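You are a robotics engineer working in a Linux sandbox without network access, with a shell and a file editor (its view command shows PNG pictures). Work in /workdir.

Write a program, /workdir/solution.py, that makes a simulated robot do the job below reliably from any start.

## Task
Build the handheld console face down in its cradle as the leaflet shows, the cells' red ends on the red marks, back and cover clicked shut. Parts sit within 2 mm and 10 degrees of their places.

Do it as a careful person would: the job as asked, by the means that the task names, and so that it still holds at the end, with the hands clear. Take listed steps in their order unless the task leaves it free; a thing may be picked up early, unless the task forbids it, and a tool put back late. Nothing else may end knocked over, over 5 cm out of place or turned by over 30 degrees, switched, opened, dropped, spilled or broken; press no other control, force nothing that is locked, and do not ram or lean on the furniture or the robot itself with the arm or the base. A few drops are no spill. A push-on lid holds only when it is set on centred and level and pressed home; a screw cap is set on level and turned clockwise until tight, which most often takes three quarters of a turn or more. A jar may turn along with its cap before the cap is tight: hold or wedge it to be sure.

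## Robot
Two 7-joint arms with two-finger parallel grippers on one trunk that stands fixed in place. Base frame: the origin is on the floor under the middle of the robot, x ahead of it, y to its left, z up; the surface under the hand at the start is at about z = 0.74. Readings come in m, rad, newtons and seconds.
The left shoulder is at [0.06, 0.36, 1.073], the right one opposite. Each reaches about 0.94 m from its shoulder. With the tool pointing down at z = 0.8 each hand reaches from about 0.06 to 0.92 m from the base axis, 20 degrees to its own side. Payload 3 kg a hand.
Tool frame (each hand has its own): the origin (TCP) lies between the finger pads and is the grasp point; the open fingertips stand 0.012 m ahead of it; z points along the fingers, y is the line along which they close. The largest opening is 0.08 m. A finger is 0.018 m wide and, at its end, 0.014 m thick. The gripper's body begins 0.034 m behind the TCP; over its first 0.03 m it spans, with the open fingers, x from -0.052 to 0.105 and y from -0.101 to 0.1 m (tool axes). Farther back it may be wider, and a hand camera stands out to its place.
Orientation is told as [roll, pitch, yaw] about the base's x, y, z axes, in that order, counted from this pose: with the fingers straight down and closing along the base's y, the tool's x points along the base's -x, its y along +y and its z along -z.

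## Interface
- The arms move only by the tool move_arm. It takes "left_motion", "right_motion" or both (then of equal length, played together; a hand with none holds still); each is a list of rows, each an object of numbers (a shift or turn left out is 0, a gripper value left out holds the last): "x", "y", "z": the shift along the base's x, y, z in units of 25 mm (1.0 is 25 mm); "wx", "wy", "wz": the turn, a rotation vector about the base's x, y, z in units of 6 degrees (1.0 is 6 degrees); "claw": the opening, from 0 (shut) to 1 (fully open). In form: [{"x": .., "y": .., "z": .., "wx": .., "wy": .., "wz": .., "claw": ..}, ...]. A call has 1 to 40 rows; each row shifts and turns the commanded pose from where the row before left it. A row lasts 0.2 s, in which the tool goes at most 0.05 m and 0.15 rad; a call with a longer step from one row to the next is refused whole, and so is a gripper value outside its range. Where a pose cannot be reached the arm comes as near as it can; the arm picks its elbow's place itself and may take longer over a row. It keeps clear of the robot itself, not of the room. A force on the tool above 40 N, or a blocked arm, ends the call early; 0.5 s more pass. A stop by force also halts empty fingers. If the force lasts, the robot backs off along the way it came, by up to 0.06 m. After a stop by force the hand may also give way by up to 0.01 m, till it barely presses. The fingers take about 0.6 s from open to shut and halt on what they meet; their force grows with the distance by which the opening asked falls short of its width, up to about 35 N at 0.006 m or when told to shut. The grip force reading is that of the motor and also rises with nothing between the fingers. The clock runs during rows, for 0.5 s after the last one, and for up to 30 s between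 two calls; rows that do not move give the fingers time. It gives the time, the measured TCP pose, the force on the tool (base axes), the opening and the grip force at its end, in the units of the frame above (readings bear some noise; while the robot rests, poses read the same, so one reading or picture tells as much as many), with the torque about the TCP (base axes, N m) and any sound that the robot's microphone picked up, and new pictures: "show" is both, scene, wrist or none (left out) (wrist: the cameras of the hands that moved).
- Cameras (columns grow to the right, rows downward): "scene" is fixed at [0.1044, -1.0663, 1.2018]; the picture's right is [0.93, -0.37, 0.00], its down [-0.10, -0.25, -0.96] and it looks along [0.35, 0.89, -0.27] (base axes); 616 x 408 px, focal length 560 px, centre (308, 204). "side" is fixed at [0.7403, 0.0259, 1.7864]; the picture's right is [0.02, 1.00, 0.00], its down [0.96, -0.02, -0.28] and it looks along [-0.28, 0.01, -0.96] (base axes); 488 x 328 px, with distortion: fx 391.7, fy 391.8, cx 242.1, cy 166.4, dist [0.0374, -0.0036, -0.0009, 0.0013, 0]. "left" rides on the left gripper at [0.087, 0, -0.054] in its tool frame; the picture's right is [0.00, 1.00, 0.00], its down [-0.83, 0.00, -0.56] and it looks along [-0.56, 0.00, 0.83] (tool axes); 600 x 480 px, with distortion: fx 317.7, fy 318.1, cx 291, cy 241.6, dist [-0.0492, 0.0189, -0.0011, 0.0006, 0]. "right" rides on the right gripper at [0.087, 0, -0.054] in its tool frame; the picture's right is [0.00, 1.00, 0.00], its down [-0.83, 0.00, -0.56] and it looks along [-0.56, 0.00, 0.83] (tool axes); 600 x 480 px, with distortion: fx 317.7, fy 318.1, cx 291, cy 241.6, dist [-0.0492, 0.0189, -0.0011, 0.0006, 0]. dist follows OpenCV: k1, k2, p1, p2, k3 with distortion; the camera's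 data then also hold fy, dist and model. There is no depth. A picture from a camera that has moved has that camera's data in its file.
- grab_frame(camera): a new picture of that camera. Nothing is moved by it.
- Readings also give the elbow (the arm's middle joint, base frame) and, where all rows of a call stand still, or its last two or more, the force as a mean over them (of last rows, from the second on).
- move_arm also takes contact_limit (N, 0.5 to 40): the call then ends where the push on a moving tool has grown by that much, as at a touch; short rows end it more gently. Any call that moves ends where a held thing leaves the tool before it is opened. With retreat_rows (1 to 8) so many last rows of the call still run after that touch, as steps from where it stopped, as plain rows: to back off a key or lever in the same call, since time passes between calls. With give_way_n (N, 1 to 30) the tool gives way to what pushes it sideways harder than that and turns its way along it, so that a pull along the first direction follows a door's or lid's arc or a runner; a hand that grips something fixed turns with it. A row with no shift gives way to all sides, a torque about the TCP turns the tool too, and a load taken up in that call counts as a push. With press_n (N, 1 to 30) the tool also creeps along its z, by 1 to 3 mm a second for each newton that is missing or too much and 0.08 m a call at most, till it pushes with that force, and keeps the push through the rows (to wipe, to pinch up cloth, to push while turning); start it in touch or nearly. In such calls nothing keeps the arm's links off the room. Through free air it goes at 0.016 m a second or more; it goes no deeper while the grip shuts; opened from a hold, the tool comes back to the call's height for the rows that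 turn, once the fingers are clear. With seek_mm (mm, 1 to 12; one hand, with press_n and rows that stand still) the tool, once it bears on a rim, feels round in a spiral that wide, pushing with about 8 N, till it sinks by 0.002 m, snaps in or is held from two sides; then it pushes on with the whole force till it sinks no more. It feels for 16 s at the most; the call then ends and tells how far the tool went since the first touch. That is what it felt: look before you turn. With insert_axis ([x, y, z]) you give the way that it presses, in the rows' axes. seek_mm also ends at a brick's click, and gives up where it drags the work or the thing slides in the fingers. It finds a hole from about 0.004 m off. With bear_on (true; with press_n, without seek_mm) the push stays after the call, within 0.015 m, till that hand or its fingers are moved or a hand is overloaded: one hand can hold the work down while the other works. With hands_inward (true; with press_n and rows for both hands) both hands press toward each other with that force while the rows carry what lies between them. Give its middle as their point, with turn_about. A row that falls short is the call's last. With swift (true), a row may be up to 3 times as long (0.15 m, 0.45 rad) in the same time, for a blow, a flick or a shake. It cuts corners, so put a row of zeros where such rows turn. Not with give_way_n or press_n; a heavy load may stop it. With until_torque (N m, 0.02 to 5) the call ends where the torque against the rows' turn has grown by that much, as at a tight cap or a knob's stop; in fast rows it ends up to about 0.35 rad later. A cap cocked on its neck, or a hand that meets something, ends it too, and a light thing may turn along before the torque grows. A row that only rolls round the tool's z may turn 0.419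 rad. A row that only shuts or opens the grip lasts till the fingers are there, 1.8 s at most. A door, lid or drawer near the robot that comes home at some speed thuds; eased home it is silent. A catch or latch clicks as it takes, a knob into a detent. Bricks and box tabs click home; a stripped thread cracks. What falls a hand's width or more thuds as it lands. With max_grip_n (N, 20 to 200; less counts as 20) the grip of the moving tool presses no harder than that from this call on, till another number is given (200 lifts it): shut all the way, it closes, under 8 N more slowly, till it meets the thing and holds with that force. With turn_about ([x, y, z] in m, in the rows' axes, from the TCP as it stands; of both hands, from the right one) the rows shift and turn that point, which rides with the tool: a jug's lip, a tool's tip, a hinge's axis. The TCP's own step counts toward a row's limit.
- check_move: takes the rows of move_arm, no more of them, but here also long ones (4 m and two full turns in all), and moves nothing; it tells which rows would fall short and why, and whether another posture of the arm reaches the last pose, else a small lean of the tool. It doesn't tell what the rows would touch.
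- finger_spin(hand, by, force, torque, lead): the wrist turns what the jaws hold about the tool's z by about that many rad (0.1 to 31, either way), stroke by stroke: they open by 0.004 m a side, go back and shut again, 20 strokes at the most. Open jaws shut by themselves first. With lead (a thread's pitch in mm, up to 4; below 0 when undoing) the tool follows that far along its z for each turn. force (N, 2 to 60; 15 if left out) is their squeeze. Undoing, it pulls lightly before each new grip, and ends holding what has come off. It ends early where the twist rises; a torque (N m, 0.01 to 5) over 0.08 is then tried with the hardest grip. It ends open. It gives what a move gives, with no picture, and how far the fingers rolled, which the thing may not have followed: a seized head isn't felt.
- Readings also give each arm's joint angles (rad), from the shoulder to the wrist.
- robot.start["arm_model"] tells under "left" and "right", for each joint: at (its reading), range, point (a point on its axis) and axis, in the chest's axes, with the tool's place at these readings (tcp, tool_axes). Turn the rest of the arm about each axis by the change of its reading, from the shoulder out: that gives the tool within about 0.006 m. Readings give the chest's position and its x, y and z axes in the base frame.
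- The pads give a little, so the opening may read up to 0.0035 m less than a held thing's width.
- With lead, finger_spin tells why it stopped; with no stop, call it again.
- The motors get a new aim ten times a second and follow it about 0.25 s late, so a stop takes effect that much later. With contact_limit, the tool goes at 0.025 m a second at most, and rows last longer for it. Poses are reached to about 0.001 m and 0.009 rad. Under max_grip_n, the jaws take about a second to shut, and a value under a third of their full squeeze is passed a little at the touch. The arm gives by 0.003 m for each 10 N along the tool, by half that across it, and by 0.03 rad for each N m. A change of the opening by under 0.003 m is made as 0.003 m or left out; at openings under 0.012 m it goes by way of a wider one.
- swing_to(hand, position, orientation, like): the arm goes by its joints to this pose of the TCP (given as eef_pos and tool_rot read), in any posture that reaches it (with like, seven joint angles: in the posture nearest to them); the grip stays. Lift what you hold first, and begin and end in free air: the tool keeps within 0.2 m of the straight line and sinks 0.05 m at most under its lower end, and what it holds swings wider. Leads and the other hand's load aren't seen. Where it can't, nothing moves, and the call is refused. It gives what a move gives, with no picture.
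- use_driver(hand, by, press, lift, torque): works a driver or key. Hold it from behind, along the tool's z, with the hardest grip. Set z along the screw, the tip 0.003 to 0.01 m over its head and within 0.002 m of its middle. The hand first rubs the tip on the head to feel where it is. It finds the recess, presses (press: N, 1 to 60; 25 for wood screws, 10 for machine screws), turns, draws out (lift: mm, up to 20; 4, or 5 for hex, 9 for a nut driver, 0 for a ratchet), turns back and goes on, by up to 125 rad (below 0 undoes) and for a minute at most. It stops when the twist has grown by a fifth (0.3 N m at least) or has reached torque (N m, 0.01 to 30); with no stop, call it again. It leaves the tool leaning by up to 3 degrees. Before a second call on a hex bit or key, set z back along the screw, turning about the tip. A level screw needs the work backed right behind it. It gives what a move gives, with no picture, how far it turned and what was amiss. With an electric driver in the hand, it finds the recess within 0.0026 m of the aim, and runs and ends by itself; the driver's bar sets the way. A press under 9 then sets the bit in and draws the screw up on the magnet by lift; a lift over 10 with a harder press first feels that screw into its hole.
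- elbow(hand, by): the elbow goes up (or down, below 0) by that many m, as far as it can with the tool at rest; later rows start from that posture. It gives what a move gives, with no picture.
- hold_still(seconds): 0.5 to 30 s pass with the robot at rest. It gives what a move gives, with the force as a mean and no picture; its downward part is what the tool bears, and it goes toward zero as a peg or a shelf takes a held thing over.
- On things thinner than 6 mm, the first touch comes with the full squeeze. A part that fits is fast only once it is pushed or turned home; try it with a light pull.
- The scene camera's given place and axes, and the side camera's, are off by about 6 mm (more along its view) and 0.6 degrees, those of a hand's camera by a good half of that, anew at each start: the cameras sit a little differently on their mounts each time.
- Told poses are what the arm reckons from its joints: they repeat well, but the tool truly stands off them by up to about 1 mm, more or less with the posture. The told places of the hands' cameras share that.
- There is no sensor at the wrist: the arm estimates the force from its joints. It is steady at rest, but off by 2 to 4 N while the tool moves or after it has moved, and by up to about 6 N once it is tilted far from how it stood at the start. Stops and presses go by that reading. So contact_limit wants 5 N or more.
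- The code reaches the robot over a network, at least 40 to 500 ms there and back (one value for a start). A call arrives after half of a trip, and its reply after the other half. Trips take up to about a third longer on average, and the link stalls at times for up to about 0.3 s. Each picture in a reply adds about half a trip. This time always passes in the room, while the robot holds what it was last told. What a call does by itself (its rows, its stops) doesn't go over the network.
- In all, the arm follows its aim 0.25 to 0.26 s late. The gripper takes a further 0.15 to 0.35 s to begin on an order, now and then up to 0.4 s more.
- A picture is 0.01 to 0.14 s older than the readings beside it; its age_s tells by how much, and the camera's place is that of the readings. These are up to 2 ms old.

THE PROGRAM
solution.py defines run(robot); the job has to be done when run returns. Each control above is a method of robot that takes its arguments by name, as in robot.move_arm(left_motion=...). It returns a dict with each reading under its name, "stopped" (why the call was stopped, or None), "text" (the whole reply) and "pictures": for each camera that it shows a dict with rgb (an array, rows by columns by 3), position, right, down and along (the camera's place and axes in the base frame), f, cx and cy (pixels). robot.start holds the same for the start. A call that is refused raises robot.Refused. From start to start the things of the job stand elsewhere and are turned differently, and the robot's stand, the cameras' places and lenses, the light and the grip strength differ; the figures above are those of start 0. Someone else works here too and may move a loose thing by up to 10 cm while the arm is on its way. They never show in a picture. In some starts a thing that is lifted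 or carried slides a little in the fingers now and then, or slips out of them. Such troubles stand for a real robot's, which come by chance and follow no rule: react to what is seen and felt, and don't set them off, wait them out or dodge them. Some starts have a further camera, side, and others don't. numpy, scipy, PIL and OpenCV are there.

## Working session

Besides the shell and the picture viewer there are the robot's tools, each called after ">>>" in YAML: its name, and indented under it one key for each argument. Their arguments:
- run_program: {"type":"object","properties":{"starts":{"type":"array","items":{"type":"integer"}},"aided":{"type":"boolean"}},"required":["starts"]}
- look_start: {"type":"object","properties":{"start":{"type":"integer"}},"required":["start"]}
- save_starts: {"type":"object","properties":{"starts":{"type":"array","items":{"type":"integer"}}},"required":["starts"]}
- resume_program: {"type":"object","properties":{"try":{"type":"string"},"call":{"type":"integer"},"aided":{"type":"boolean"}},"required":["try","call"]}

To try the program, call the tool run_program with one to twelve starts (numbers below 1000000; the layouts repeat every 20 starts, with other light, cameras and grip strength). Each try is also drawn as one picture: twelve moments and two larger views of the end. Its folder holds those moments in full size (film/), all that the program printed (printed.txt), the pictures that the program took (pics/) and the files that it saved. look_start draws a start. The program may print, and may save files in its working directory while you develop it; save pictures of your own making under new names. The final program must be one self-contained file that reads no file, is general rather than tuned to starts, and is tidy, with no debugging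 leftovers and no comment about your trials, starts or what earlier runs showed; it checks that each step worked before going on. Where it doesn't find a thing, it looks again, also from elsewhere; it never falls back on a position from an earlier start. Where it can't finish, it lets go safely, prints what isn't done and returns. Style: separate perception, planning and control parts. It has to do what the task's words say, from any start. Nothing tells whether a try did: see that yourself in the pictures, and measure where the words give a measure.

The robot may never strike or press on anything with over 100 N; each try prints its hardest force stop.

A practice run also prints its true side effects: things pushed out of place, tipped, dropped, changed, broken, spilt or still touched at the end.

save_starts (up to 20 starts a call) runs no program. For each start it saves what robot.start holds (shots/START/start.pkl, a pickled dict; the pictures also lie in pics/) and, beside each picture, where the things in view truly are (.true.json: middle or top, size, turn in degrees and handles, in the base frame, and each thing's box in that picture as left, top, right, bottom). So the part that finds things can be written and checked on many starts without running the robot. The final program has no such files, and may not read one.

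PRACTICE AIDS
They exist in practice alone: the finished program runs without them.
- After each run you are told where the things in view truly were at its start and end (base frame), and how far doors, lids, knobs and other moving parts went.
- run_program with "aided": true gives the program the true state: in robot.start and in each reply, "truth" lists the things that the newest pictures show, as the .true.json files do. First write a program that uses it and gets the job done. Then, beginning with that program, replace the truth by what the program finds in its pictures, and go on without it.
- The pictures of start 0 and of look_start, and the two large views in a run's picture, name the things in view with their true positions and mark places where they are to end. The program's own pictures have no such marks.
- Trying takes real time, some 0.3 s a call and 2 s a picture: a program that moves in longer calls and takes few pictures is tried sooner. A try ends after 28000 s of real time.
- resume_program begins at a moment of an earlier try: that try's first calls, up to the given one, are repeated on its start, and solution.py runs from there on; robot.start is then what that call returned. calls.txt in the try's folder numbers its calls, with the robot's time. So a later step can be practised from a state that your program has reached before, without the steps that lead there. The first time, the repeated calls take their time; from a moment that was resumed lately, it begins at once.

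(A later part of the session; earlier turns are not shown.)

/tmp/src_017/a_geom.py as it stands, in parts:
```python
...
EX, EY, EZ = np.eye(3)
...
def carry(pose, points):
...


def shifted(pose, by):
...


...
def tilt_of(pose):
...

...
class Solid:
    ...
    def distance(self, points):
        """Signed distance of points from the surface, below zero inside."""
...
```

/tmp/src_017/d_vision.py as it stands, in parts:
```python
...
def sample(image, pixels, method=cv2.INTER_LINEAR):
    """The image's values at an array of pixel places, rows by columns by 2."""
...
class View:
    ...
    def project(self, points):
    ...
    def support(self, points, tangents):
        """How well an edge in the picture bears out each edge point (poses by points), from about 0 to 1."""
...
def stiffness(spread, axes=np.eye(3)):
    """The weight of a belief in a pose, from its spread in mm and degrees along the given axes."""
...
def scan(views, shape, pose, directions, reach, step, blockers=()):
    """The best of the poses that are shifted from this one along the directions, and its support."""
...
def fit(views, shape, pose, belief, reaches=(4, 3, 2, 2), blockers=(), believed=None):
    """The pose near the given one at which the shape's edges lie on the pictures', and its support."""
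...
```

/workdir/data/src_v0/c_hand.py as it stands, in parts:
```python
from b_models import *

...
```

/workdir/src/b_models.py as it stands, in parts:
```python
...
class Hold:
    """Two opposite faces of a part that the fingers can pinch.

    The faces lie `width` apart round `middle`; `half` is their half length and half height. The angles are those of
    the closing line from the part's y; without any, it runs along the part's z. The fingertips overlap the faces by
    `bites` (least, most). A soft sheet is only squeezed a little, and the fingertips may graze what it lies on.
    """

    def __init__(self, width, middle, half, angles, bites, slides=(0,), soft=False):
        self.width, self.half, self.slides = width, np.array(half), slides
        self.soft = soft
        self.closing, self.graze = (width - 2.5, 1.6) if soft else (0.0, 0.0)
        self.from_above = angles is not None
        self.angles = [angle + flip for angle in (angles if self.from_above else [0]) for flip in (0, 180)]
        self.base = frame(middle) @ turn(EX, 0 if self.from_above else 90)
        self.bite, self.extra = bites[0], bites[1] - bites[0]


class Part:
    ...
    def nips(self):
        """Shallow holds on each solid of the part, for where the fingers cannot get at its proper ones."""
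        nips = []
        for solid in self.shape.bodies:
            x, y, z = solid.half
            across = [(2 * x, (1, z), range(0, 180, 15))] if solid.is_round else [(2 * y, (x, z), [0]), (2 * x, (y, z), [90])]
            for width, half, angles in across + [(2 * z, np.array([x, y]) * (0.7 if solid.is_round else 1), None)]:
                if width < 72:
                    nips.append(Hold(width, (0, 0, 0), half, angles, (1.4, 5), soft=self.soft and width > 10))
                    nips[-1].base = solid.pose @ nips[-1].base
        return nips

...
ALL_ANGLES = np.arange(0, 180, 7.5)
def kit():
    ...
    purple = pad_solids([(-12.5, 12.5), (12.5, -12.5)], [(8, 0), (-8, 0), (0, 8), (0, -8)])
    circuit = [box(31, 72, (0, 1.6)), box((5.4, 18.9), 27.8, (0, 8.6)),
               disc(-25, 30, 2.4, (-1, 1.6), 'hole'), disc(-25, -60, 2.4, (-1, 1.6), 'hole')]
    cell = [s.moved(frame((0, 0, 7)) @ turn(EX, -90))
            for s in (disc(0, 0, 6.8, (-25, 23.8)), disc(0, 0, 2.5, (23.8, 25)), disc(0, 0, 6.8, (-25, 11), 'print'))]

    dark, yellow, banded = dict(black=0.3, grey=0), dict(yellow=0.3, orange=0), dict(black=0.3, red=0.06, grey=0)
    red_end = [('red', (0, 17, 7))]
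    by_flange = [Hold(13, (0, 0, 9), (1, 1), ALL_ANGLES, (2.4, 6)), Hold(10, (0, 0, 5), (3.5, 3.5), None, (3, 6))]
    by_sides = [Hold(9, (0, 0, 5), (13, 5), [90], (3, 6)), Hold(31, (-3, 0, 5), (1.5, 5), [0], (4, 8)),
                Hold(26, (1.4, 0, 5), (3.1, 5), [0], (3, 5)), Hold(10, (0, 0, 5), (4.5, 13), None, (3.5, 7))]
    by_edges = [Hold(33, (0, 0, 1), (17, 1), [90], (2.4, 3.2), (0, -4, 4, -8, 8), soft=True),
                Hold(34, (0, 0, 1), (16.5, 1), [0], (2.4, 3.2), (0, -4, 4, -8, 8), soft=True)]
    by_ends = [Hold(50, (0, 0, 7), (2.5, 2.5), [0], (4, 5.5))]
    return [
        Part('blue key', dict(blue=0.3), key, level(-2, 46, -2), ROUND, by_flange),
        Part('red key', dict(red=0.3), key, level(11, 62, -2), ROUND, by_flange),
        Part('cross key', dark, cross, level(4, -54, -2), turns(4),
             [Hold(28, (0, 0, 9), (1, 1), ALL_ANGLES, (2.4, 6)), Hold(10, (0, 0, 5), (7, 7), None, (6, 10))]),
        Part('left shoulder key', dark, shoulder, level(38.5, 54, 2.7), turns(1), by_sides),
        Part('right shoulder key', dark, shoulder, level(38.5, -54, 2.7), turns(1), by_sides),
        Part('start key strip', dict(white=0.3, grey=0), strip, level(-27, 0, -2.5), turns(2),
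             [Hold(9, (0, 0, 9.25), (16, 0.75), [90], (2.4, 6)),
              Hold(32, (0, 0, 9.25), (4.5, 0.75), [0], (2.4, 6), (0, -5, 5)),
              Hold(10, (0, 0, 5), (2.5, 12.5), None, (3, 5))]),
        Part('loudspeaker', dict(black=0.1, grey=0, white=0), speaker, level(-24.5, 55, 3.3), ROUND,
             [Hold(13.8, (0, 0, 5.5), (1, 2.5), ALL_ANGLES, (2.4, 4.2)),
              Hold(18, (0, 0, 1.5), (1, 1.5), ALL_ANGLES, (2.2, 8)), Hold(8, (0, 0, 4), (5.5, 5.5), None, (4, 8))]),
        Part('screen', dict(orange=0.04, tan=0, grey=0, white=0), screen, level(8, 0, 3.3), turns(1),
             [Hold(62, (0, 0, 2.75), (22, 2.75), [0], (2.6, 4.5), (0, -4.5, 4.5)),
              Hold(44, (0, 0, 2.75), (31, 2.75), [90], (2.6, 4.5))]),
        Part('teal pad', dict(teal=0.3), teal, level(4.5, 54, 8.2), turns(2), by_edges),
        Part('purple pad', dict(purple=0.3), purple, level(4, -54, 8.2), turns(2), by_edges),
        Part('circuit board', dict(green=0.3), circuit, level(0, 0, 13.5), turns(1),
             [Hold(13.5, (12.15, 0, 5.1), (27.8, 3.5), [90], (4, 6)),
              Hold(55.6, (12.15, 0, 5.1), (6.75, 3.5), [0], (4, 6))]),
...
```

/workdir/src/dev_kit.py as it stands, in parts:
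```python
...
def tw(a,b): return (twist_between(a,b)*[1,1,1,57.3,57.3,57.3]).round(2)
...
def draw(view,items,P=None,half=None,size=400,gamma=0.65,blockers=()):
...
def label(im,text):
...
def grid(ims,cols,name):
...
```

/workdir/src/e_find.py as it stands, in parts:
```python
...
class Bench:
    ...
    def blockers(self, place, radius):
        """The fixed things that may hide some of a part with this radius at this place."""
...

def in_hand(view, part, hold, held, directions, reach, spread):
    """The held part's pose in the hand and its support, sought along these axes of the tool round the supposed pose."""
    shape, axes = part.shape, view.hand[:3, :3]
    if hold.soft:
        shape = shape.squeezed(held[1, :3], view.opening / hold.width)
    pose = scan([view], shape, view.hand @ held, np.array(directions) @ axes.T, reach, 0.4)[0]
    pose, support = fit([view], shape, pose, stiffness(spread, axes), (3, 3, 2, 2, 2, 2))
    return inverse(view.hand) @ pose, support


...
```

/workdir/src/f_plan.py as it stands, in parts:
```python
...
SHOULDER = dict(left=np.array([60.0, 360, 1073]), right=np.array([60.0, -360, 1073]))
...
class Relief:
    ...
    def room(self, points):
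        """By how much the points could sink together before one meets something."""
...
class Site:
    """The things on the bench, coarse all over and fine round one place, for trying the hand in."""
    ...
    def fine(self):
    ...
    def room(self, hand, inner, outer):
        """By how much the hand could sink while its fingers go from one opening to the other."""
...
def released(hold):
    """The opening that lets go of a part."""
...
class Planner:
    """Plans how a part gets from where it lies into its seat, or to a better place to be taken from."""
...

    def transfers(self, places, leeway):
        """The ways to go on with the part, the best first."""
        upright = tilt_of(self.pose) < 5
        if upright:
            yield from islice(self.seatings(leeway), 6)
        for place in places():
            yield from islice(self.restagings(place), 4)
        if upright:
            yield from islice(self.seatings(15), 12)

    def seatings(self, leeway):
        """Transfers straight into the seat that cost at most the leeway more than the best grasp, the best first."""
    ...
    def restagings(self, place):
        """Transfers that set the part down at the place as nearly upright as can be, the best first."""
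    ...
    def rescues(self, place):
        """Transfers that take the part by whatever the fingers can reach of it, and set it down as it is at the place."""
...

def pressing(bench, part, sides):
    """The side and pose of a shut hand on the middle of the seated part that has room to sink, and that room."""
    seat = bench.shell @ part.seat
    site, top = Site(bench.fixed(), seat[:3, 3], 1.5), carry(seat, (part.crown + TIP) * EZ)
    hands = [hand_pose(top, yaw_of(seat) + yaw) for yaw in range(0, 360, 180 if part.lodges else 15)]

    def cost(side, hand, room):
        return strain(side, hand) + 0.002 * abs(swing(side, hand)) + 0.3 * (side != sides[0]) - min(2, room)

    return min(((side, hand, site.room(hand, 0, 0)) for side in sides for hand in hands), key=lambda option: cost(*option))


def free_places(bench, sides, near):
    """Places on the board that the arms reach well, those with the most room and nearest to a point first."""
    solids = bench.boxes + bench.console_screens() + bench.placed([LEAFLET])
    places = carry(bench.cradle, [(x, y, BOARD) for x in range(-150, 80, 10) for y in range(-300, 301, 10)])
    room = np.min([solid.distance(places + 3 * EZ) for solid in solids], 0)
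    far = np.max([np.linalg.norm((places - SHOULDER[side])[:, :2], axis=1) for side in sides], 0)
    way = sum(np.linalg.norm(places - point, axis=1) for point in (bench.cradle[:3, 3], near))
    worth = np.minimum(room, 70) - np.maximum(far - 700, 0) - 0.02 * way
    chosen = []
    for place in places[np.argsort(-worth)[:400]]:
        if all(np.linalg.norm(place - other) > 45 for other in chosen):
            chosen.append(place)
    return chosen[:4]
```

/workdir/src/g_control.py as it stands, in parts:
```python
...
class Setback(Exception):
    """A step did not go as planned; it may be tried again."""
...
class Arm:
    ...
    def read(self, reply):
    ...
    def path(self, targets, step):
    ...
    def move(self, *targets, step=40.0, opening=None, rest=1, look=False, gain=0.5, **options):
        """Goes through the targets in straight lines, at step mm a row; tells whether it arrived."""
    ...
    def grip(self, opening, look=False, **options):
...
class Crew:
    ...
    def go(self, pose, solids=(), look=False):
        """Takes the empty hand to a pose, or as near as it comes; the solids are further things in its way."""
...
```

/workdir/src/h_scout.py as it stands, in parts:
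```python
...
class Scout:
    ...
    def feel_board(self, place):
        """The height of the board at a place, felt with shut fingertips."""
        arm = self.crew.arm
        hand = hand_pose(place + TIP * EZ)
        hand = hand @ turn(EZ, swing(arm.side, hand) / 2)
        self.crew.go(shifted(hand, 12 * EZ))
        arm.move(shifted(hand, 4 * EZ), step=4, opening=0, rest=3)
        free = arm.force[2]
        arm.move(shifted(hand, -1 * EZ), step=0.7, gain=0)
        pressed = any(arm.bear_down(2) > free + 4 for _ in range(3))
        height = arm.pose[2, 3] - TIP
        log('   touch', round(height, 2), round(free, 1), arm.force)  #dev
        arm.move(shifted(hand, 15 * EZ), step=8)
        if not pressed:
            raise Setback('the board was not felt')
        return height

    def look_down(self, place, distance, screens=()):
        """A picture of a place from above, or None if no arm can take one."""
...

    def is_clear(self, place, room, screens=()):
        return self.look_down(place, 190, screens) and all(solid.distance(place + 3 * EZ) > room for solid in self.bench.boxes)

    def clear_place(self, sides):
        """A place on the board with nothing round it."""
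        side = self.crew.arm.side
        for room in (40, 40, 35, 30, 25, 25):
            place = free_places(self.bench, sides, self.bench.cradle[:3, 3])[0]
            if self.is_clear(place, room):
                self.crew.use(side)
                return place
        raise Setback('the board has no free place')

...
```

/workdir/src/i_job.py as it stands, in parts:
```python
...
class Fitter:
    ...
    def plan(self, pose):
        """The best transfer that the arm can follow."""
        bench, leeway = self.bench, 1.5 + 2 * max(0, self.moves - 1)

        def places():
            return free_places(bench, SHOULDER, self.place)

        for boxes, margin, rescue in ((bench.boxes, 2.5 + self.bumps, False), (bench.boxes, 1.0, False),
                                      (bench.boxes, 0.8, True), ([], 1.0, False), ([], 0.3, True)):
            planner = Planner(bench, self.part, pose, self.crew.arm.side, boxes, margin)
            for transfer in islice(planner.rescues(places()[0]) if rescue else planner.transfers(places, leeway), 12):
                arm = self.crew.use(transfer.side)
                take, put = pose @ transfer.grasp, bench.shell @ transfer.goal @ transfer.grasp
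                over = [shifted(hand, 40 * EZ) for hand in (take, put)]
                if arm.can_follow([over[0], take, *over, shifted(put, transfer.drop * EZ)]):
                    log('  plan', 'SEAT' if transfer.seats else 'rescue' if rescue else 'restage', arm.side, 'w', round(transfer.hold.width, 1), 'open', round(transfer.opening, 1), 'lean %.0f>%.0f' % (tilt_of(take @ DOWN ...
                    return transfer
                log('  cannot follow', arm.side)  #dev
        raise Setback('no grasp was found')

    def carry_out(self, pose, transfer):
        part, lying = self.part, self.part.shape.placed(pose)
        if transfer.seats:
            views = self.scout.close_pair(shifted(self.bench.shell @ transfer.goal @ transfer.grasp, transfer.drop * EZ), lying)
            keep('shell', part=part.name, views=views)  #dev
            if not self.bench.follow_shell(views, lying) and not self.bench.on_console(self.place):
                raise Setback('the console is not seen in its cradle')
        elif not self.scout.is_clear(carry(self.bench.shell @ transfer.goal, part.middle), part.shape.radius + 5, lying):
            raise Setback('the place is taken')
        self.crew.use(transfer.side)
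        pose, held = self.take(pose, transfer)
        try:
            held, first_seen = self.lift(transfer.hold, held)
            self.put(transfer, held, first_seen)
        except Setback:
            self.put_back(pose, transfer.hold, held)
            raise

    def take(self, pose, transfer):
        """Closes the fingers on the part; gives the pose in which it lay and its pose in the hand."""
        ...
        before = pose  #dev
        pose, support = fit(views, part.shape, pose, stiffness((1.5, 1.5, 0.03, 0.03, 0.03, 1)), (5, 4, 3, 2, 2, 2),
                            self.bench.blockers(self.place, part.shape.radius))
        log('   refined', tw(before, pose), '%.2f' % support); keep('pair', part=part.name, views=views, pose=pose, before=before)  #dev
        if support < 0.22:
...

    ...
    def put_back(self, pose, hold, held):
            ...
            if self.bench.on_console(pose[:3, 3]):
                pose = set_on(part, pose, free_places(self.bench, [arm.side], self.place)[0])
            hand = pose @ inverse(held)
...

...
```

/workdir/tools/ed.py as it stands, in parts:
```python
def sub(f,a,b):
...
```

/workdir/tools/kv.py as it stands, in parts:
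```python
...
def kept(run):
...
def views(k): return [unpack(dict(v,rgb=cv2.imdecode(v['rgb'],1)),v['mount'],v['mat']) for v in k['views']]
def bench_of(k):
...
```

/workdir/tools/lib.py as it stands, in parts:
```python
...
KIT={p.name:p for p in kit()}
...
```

View /workdir/view/kv.png

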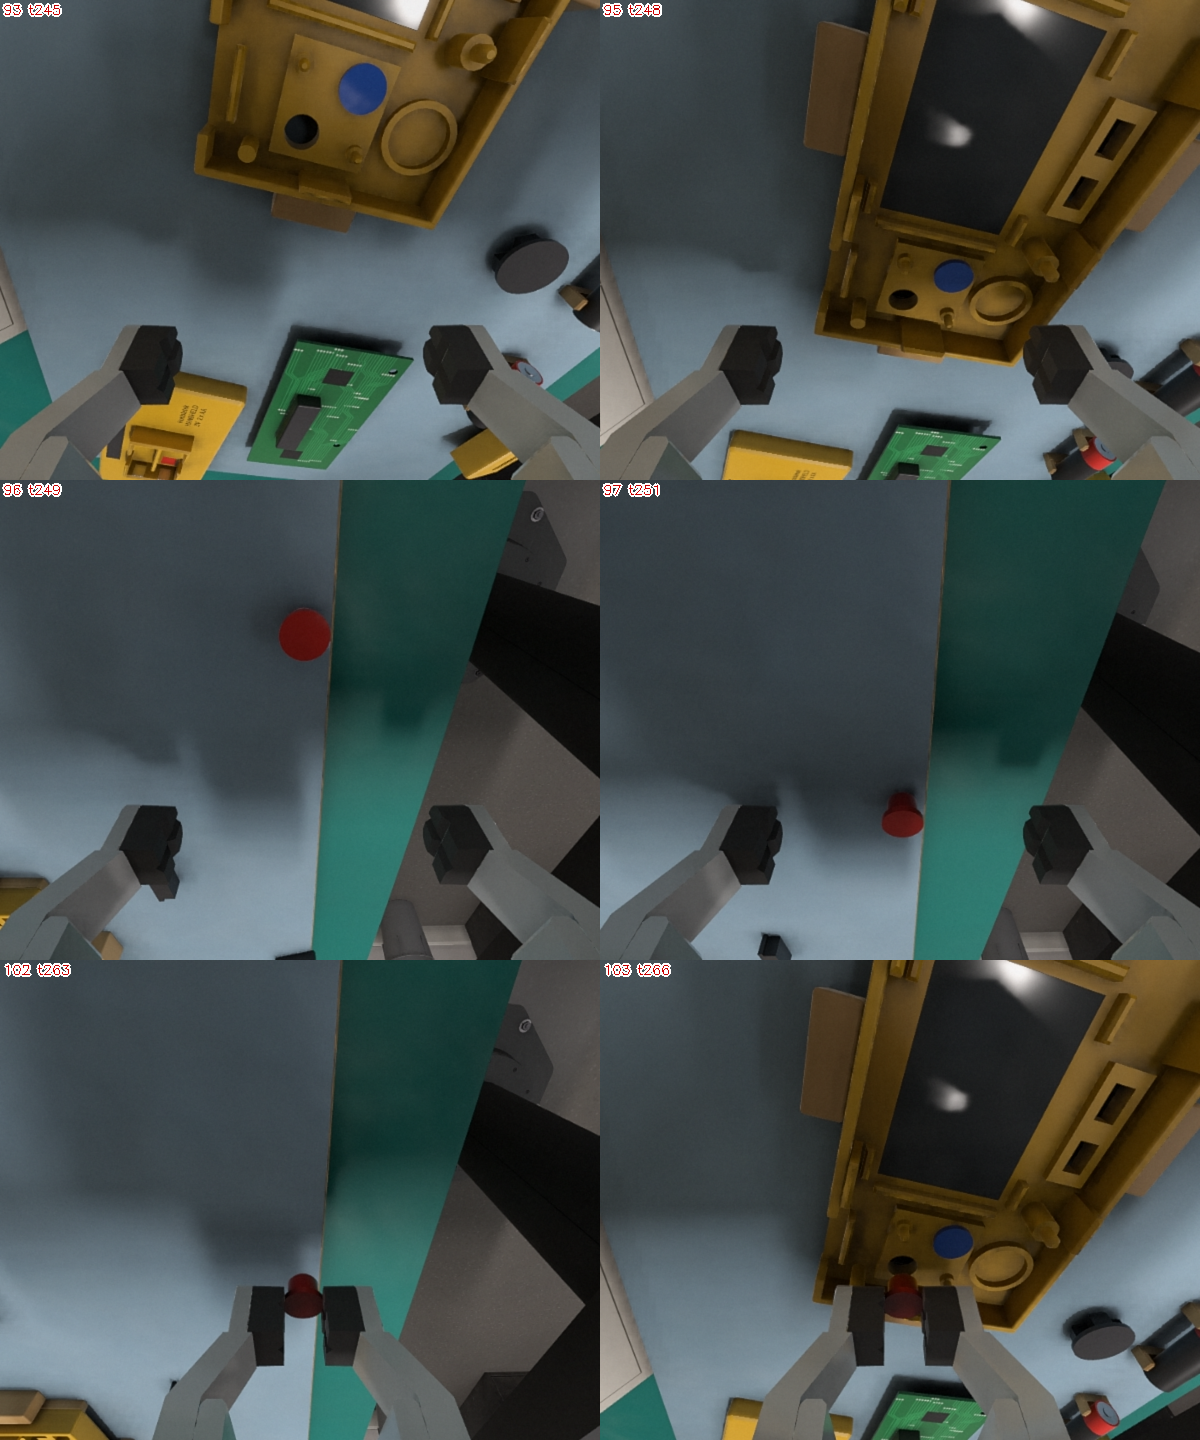

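```bash
cd /workdir; cat runs/024_start34/pics/103_right.json; echo; wc -l runs/024_start34/calls.txt runs/024_start34/joints.txt; awk '{print $4}' runs/024_start34/calls.txt | sort | uniq -c; ls runs/024_start34/pics/*.png | sed 's/.*\///' | sort -n | tail -2; sed -n 1,12p runs/024_start34/joints.txt | cut -c1-60
```

```text
{"position": [0.6198, 0.0193, 0.8467], "right": [-0.9685, -0.2492, 0.0047], "down": [-0.2048, 0.8067, 0.5544], "along": [-0.1419, 0.5359, -0.8322], "f": 317.7, "cx": 291.0, "cy": 241.6, "fy": 318.1, "dist": [-0.0492, 0.0189, -0.0011, 0.0006, 0], "model": "radial", "age_s": 0.027}
  202 runs/024_start34/calls.txt
  201 runs/024_start34/joints.txt
  403 total
      3 check_move
    199 move_arm
244_left.png
245_left.png
0.0 left 0.234 0.326 0.124 1.768 -0.045 1.051 0.374 663 143 
0.0 right 0.099 -0.346 0.112 2.602 0.049 0.883 0.173 460 -27
3.5 left -0.155 -0.468 -0.253 2.726 -0.147 0.873 -0.29 400 5
6.0 right 0.305 0.288 0.339 1.709 0.031 1.33 0.63 542 0 1059
9.0 right 0.307 0.977 0.288 1.176 0.206 1.414 0.792 619 32 8
15.5 right -0.002 0.859 0.747 1.613 -0.52 0.99 -1.901 603 37
18.8 right 0.14 0.611 0.499 1.927 -0.307 0.593 -0.599 577 22
21.4 right 0.501 0.525 0.178 1.983 -0.26 0.518 0.524 557 38 
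24.8 right 0.836 0.641 -0.126 1.728 -0.089 0.812 1.84 568 67
26.9 right 0.71 0.56 0.0 1.888 -0.201 0.635 1.213 558 54 854
37.0 right 0.372 0.686 0.309 1.703 0.326 1.14 0.799 498 62 8
39.6 right 0.103 0.56 0.176 1.883 0.435 1.103 0.693 582 -141
```

```bash
cd /workdir; cat > tools/pv.py <<'E'
# pv.py RUN n0:n1 [size] [cols]: the program's own pictures by their numbers
from lib import *
import os
d='/workdir/runs/'+sys.argv[1]; t0,t1=map(float,sys.argv[2].split(':')); size=int(sys.argv[3]) if len(sys.argv)>3 else 440
ims=[]
for f in sorted(glob.glob(d+'/pics/*.png'),key=lambda f:int(os.path.basename(f).split('_')[0])):
    n=int(os.path.basename(f).split('_')[0])
    if t0<=n<=t1: ims.append(label(cv2.resize(cv2.imread(f),(size,size*4//5),interpolation=cv2.INTER_AREA),n))
grid(ims[:12],min(len(ims),int(sys.argv[4]) if len(sys.argv)>4 else 3),'kv'); print(len(ims))
E
python3 tools/pv.py 024_start34 127:135 520 2
```

```text
6
```

View /workdir/view/kv.png

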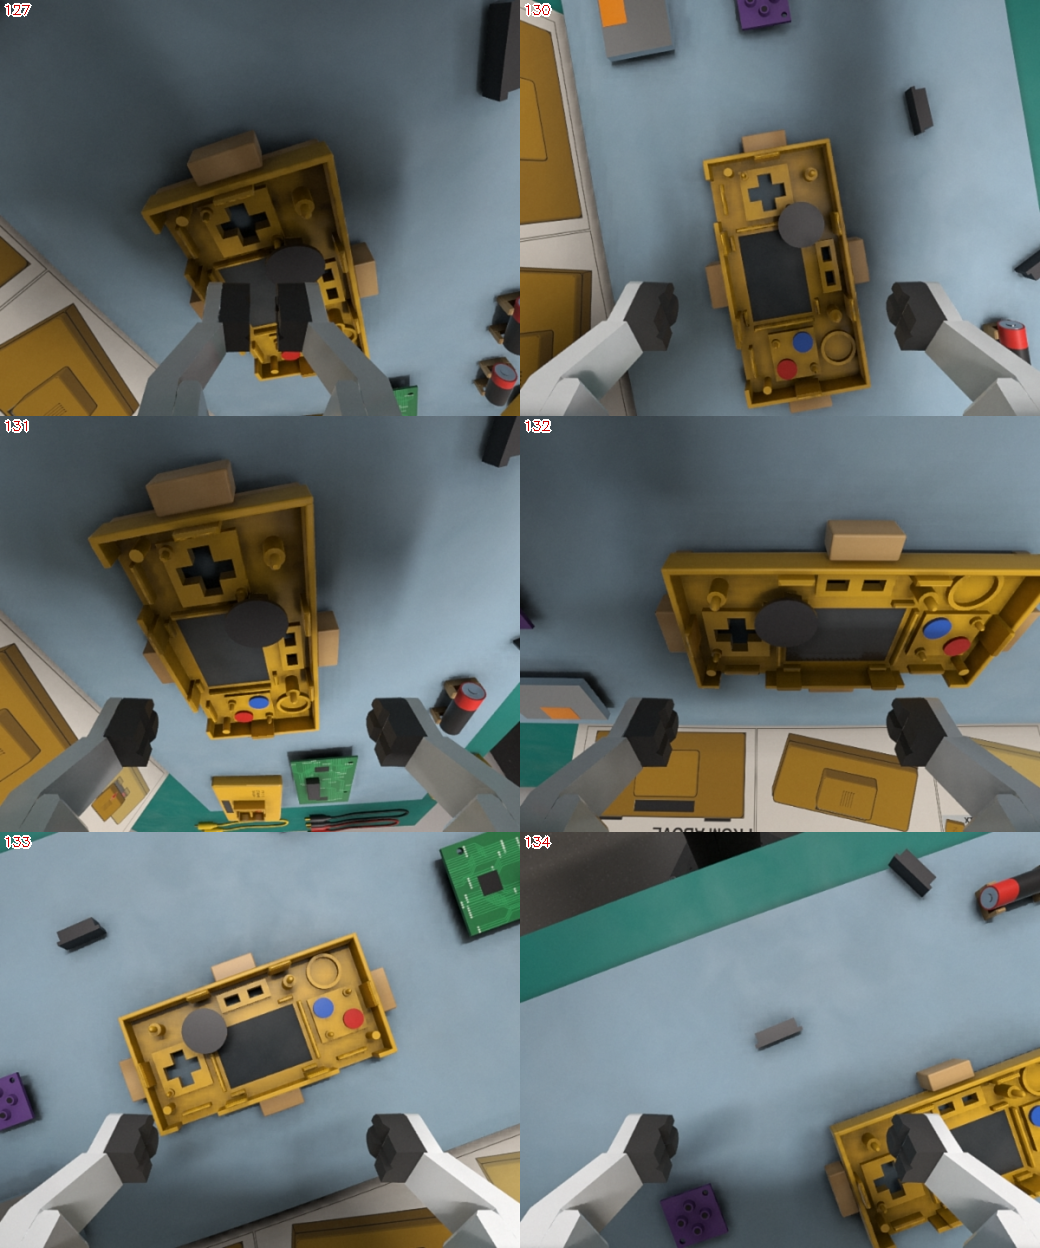

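```bash
cd /workdir; for s in 31 33; do Q=1 python3 tools/lg.py 024_start$s | cut -c1-1100 | grep -E "SHOU"; done; python3 tools/kv.py 024_start33 pair shoulder 0:700
```

```text
371.7 LEFT SHOU: restR 0>0 d0.0 seen(-140,-29,-6 t0 s0.39 w2.7) SEATL 10>10 d2.4 REF[-0.44, 0.06, -0.0, 0.0, 0.0, -0.63, 0.32] HOVER[4.6, 0.03, 5.96, 0.13, -0.4, -0.26, 0.4] [SETBACK the part has slid in the fingers] seen(-141,-32,-6 t0 s0.38 w2.8) SEATL 10>10 d2.4 REF[-0.37, -0.21, -0.0, -0.0, 0.0, 0.35, 0.24] >> stopped in row 5 (left hand): contact >> stopped in row 27 (left hand): the held thing left the tool [SETBACK the part did not go in] SEATL 10>10 d2.4 REF[-0.16, 0.1, -0.0, -0.0, 0.0, 0.59, 0.25] SHELL[-0.37, 0.38, -0.41, -0.03, -0.07, -1.1, 0.48] ok
372.3 LEFT SHOU: restL 0>0 d0.0 LIFT[0.01, 0.09, -2.17, -0.91, -0.15, 0.66, 0.61] seen(-120,-30,-5 t0 s0.39 w2.6) SEATL 0>0 d4.0 REF[-0.09, 0.14, -0.0, 0.0, -0.0, -1.2, 0.11] [SETBACK the part is not where it was] SEATL 0>0 d4.0 ok
12
```

View /workdir/view/kv.png

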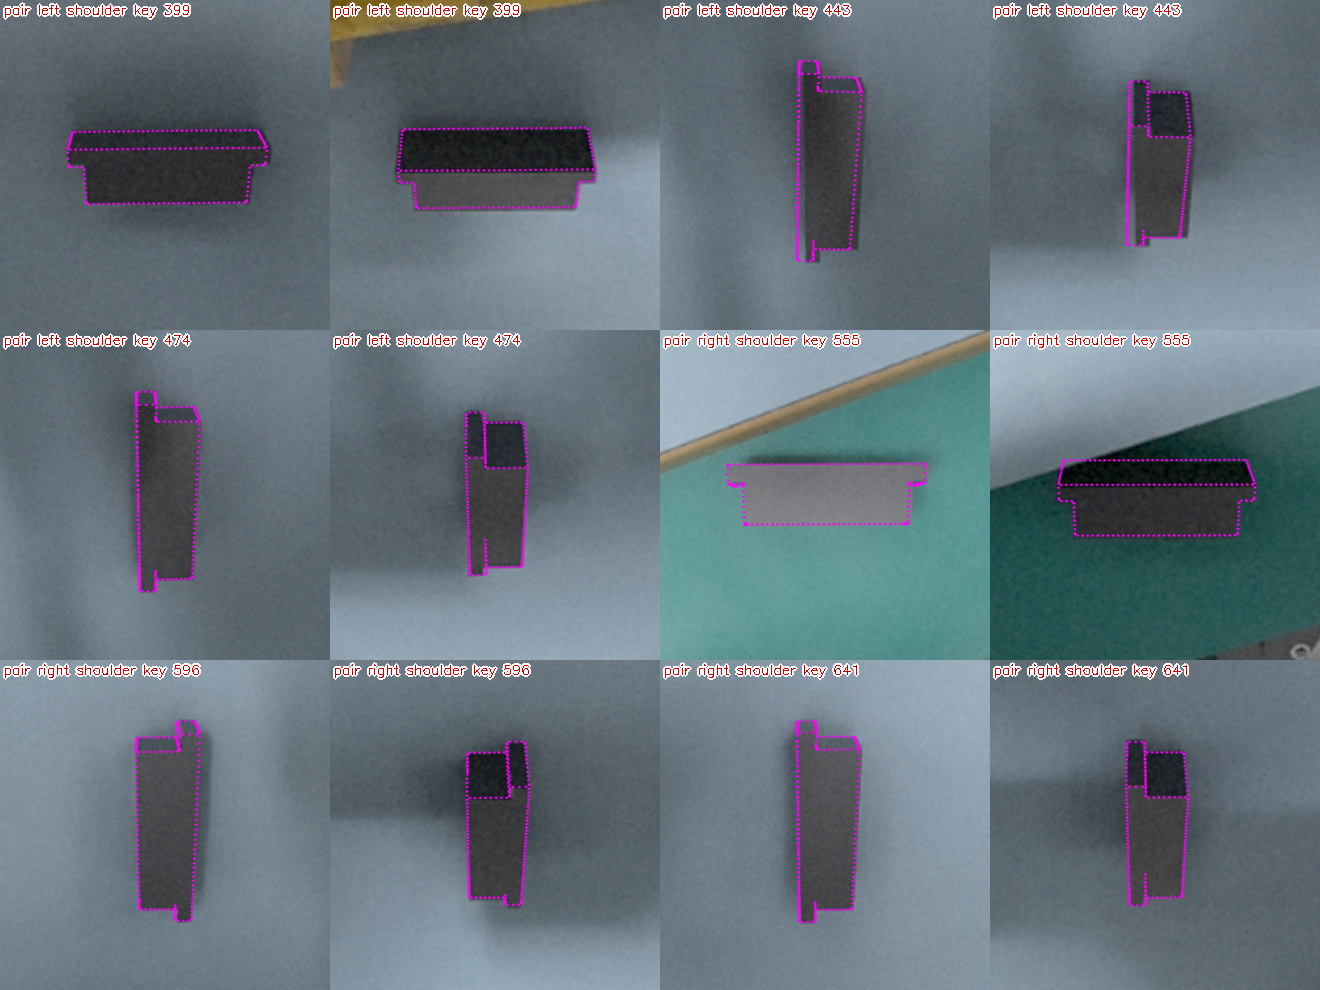

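```bash
cd /workdir/tools; cat > w1.py <<'E'
from kv import *
res=[]
for d in sorted(glob.glob('/workdir/runs/024_*'))+sorted(glob.glob('/workdir/runs/023_*')):
    try: K=kept(d.split('/')[-1])
    except Exception as e: print(d,'no keep'); continue
    for k in K:
        if k['tag']=='pair':
            part=KIT[k['part']]; V=views(k); B=bench_of(k); bl=B.blockers(k['before'][:3,3],part.shape.radius)
            st=stiffness((1.5,1.5,0.03,0.03,0.03,1))
            a,sa=fit(V,part.shape,k['before'],st,(5,4,3,2,2,2),bl)
            p=scan(V,part.shape,k['before'],[EX,EY],3,0.5,bl)[0]
            b,sb=fit(V,part.shape,p,st,(4,3,2,2,2,2),bl)
            res.append((sa,sb))
            if abs(sa-sb)>0.03 or sb<0.33: print(d[-7:],k['part'],round(k['t']),'%.2f %.2f'%(sa,sb),tw(k['before'],a)[[0,1,5]],tw(k['before'],b)[[0,1,5]])
print(np.mean(res,0),len(res))
E
OMP_NUM_THREADS=1 python3 w1.py
```

```text
start25 cover 1311 0.37 0.55 [0.23 0.17 0.34] [0.43 1.03 0.12]
start28 start key strip 588 0.29 0.32 [0.02 0.01 0.7 ] [-0.33 -0.45 -1.04]
/workdir/runs/024_start31 no keep
start33 left shoulder key 443 0.11 0.59 [-0.09  0.14 -1.2 ] [-1.08  0.45  0.34]
start38 left shoulder key 364 0.30 0.30 [-0.25  0.03 -0.47] [-0.13  0.   -0.45]
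start38 left shoulder key 443 0.35 0.42 [0.06 0.35 0.37] [0.05 0.88 0.37]
start38 right shoulder key 546 0.35 0.38 [-0.62 -0.42  0.29] [ 0.1  -1.08  0.03]
start38 start key strip 709 0.30 0.30 [ 0.3  -0.15  0.43] [ 0.33 -0.1   0.24]
start38 start key strip 1166 0.31 0.30 [ 0.43 -0.16  0.72] [ 0.5  -0.07  0.62]
start38 loudspeaker 1286 0.28 0.39 [-0.42 -0.08 -0.16] [-1.   -0.24 -1.09]
start38 circuit board 1538 0.43 0.52 [-0.34  0.46 -0.43] [-0.66  0.54 -0.05]
start38 cover 1889 0.35 0.41 [-0.03 -0.06 -0.12] [-0.39  0.39 -0.41]
start39 start key strip 472 0.50 0.57 [ 0.12 -0.34  0.01] [ 0.37 -0.49 -0.03]
_start9 right shoulder key 356 0.29 0.29 [-0.37 -0.26  0.01] [-0.47  0.56  0.05]
[0.52 0.53] 227
```

```bash
cd /workdir/tools; cat > w2.py <<'E'
from kv import *
ims=[]
for run,pn in (('024_start37','far cell'),('024_start46','cover')):
    K=[k for k in kept(run) if k['tag']=='check' and k['part']==pn]
    k=K[0] if pn=='cover' else K[-1]
    for v in views(k)[:2]:
        ims.append(draw(v,[],size=600,gamma=0.9)); r=np.linalg.norm(v.ridges,axis=2)
        ims.append(cv2.cvtColor(np.uint8(np.clip(r*255,0,255)),cv2.COLOR_GRAY2BGR))
ims=[cv2.resize(i,(450,360),interpolation=cv2.INTER_AREA) for i in ims]
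grid(ims,4,'kv')
E
OMP_NUM_THREADS=1 python3 w2.py
```

```text
(no output)
```

View /workdir/view/kv.png

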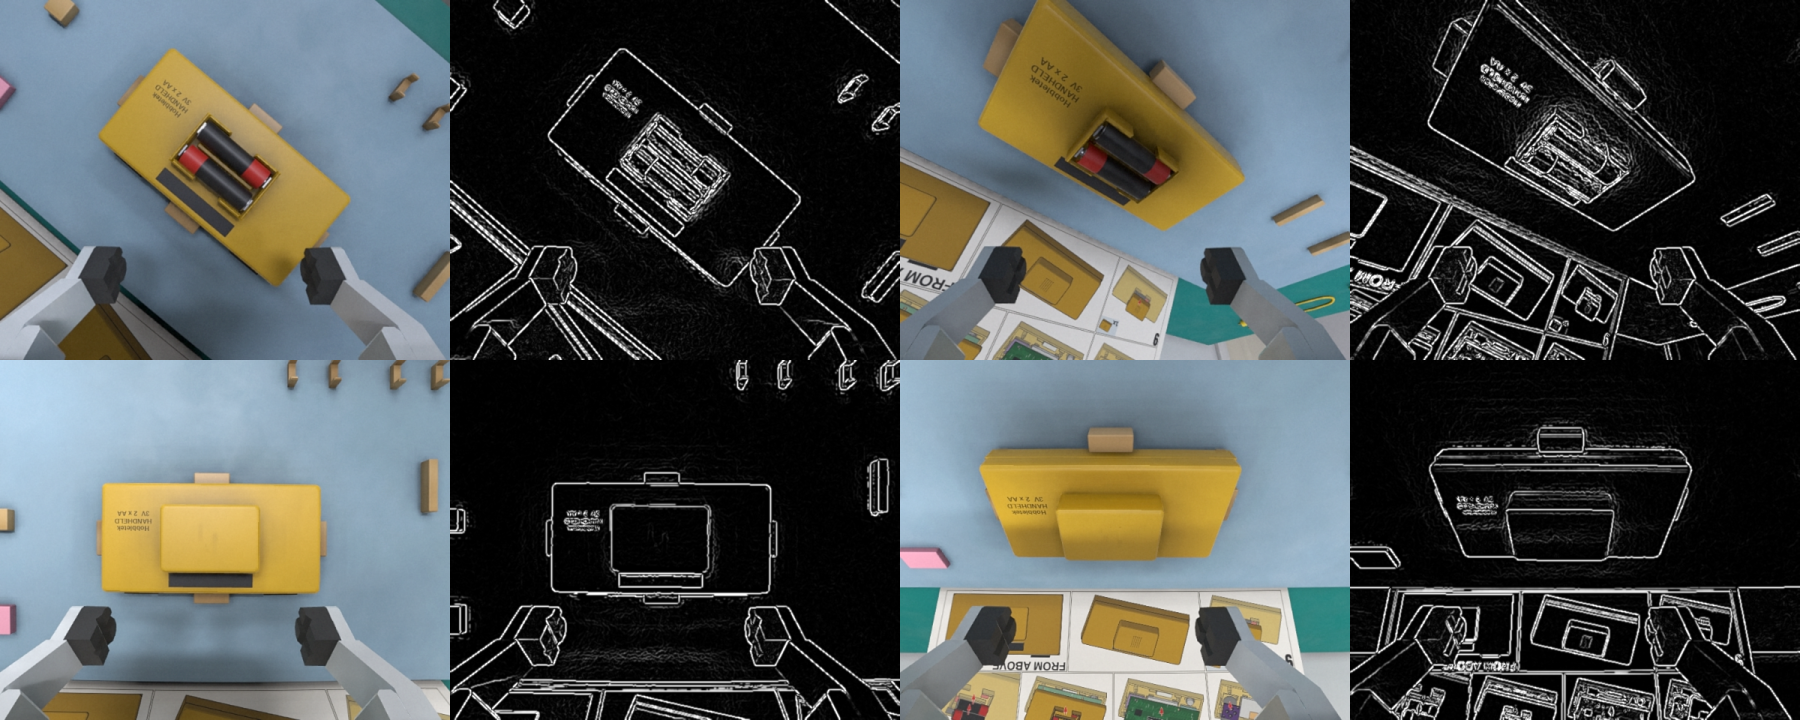

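```bash
cd /workdir; cp -r src /tmp/src_024; cat tools/ed.py; cat > /tmp/e1.py <<'E'
import sys; sys.path.insert(0,'/workdir/tools')
from ed import sub
B='b_models'
sub(B,"Hold(13, (0, 0, 9), (1, 1), ALL_ANGLES, (2.4, 6))","Hold(13, (0, 0, 9), (1, 1), ALL_ANGLES, (2.4, 3.4))")
sub(B,"Hold(28, (0, 0, 9), (1, 1), ALL_ANGLES, (2.4, 6))","Hold(28, (0, 0, 9), (1, 1), ALL_ANGLES, (2.4, 3.4))")
sub(B,"(16, 0.75), [90], (2.4, 6))","(16, 0.75), [90], (2.4, 3.4))")
sub(B,"(4.5, 0.75), [0], (2.4, 6), (0, -5, 5))","(4.5, 0.75), [0], (2.4, 3.4), (0, -5, 5))")
sub(B,"Hold(18, (0, 0, 1.5), (1, 1.5), ALL_ANGLES, (2.2, 8))","Hold(18, (0, 0, 1.5), (1, 1.5), ALL_ANGLES, (2.2, 4))")
sub(B,"half, angles, (1.4, 5), soft","half, angles, (1.4, 4), soft")
sub(B,"""    `bites` (least, most). A soft sheet is only squeezed a little, and the fingertips may graze what it lies on.
""","""    `bites` (least, most); a thin flange that is bitten deeply catches in the pads' grooves. A soft sheet is only
    squeezed a little, and the fingertips may graze what it lies on.
""")
H='h_scout'
sub(H,"""        self.crew.go(shifted(hand, 12 * EZ))
        arm.move(shifted(hand, 4 * EZ), step=4, opening=0, rest=3)
""","""        self.crew.go(shifted(hand, 55 * EZ))
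        arm.grip(0)
        arm.move(shifted(hand, 4 * EZ), step=8, rest=3)
""")
sub(H,"arm.move(shifted(hand, 15 * EZ), step=8)\n        if not pressed","arm.move(shifted(hand, 55 * EZ), step=15)\n        if not pressed")
sub(H,"""    def is_clear(self, place, room, screens=()):
        return self.look_down(place, 190, screens) and all(solid.distance(place + 3 * EZ) > room for solid in self.bench.boxes)

""","")
sub(H,"""            if self.is_clear(place, room):
""","""            if self.look_down(place, 190) and all(solid.distance(place + 3 * EZ) > room for solid in self.bench.boxes):
""")
F='f_plan'
sub(F,'''    def transfers(self, places, leeway):
        """The ways to go on with the part, the best first."""
        upright = tilt_of(self.pose) < 5
        if upright:
            yield from islice(self.seatings(leeway), 6)
        for place in places():
            yield from islice(self.restagings(place), 4)
        if upright:
            yield from islice(self.seatings(15), 12)
''','''    def transfers(self, places, leeway, lean):
        """The ways to go on with the part, the best first. If it leans by more than so much, it is set upright first."""
        if tilt_of(self.pose) < lean:
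            yield from islice(self.seatings(leeway), 6)
        for place in places():
            yield from islice(self.restagings(place), 3)
        if tilt_of(self.pose) < 30:
            yield from islice(self.seatings(15), 12)
''')
sub(F,'''def pressing(bench''','''def is_obstructed(bench, part, transfer):
    """Whether a loose thing is in the way of the part or the hand where the transfer ends."""
    goal, hold = bench.shell @ transfer.goal, transfer.hold
    site = Site(bench.boxes, goal[:3, 3])
    return not transfer.seats and min(site.fine.room(carry(goal, part.skin)),
                                      site.room(goal @ transfer.grasp, hold.width, released(hold))) < -1


def pressing(bench''')
sub(F,"def free_places(bench, sides, near):","def free_places(bench, sides, near, radius=0.0):")
sub(F,"those with the most room and nearest to a point first.\"\"\"","those with room to spare for this radius and near a point first.\"\"\"")
sub(F,"np.minimum(room, 70)","np.minimum(room, max(70, radius + 15))")
J='i_job'
sub(J,'''        bench, leeway = self.bench, 1.5 + 2 * max(0, self.moves - 1)

        def places():
            return free_places(bench, SHOULDER, self.place)
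''','''        bench, part = self.bench, self.part
        leeway, lean = 1.5 + 2 * max(0, self.moves - 1), 30 if self.moves and part.shape.radius > 30 else 5

        def places():
            return free_places(bench, SHOULDER, self.place, part.shape.radius)
''')
sub(J,'''            planner = Planner(bench, self.part, pose, self.crew.arm.side, boxes, margin)
            for transfer in islice(planner.rescues(places()[0]) if rescue else planner.transfers(places, leeway), 12):
''','''            planner = Planner(bench, part, pose, self.crew.arm.side, boxes, margin)
            transfers = planner.rescues(places()[0]) if rescue else planner.transfers(places, leeway, lean)
            for transfer in (t for t in islice(transfers, 20) if not is_obstructed(bench, part, t)):
''')
sub(J,'''        elif not self.scout.is_clear(carry(self.bench.shell @ transfer.goal, part.middle), part.shape.radius + 5, lying):
            raise Setback('the place is taken')
''','''        else:
            self.scout.look_down(carry(self.bench.shell @ transfer.goal, part.middle), 160 + part.shape.radius, lying)
            if is_obstructed(self.bench, part, transfer):
                raise Setback('the place is taken')
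''')
sub(J,'''        pose, support = fit(views, part.shape, pose, stiffness((1.5, 1.5, 0.03, 0.03, 0.03, 1)), (5, 4, 3, 2, 2, 2),
                            self.bench.blockers(self.place, part.shape.radius))
''','''        pose, support = pose_beside(views, part, pose, self.bench.blockers(self.place, part.shape.radius))
''')
sub(J,"free_places(self.bench, [arm.side], self.place)[0])","free_places(self.bench, [arm.side], self.place, part.shape.radius)[0])")
sub('e_find','''def in_hand(view''','''def pose_beside(views, part, pose, blockers):
    """The pose within a small level shift of this one that the pictures bear out best, and its support."""
    pose = scan(views, part.shape, pose, [EX, EY], 3, 0.5, blockers)[0]
    return fit(views, part.shape, pose, stiffness((1.5, 1.5, 0.03, 0.03, 0.03, 1)), (4, 3, 2, 2, 2, 2), blockers)


def in_hand(view''')
E
python3 /tmp/e1.py; grep -n "\.cut\|cut)" src/*.py
```

```text
def sub(f,a,b):
    f='/workdir/'+f; t=open(f).read(); assert t.count(a)==1,(f,a,t.count(a)); open(f,'w').write(t.replace(a,b))Traceback (most recent call last):
  File "/tmp/e1.py", line 4, in <module>
    sub(B,"Hold(13, (0, 0, 9), (1, 1), ALL_ANGLES, (2.4, 6))","Hold(13, (0, 0, 9), (1, 1), ALL_ANGLES, (2.4, 3.4))")
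    ~~~^^^^^^^^^^^^^^^^^^^^^^^^^^^^^^^^^^^^^^^^^^^^^^^^^^^^^^^^^^^^^^^^^^^^^^^^^^^^^^^^^^^^^^^^^^^^^^^^^^^^^^^^^^^^^
  File "/workdir/tools/ed.py", line 2, in sub
    f='/workdir/'+f; t=open(f).read(); assert t.count(a)==1,(f,a,t.count(a)); open(f,'w').write(t.replace(a,b))
                       ~~~~^^^
FileNotFoundError: [Errno 2] No such file or directory: '/workdir/b_models'
```

```bash
cd /workdir; cat > tools/ed.py <<'E'
def sub(f,a,b):
    f='/workdir/'+(f if '/' in f else 'src/'+f+'.py'); t=open(f).read(); assert t.count(a)==1,(f,a,t.count(a)); open(f,'w').write(t.replace(a,b))
E
python3 /tmp/e1.py; grep -n "\.cut\|cut)" src/*.py; cd tools; cat > w3.py <<'E'
from kv import *
# plan view of the back shell's top, to place the lettering
ims=[]
for run in ('024_start37','024_start46','024_start25','024_start40'):
    k=[k for k in kept(run) if k['tag']=='check' and k['part']=='cover'][-1]; v=views(k)[0]; B=bench_of(k)
    P=np.stack(np.mgrid[-45:45:0.25,-85:85:0.25,26.3:27],-1)[:,:,0]
    im=sample(v.rgb,v.project(carry(B.shell,P)))[:,:,::-1].copy()
    for x in range(-40,41,10): cv2.line(im,(0,(x+45)*4),(12,(x+45)*4),(0,0,255))
    for y in range(-80,81,10): cv2.line(im,((y+85)*4,0),((y+85)*4,12),(0,0,255))
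    ims.append(im)
grid(ims,2,'kv')
E
python3 w3.py
```

```text
(no output)
```

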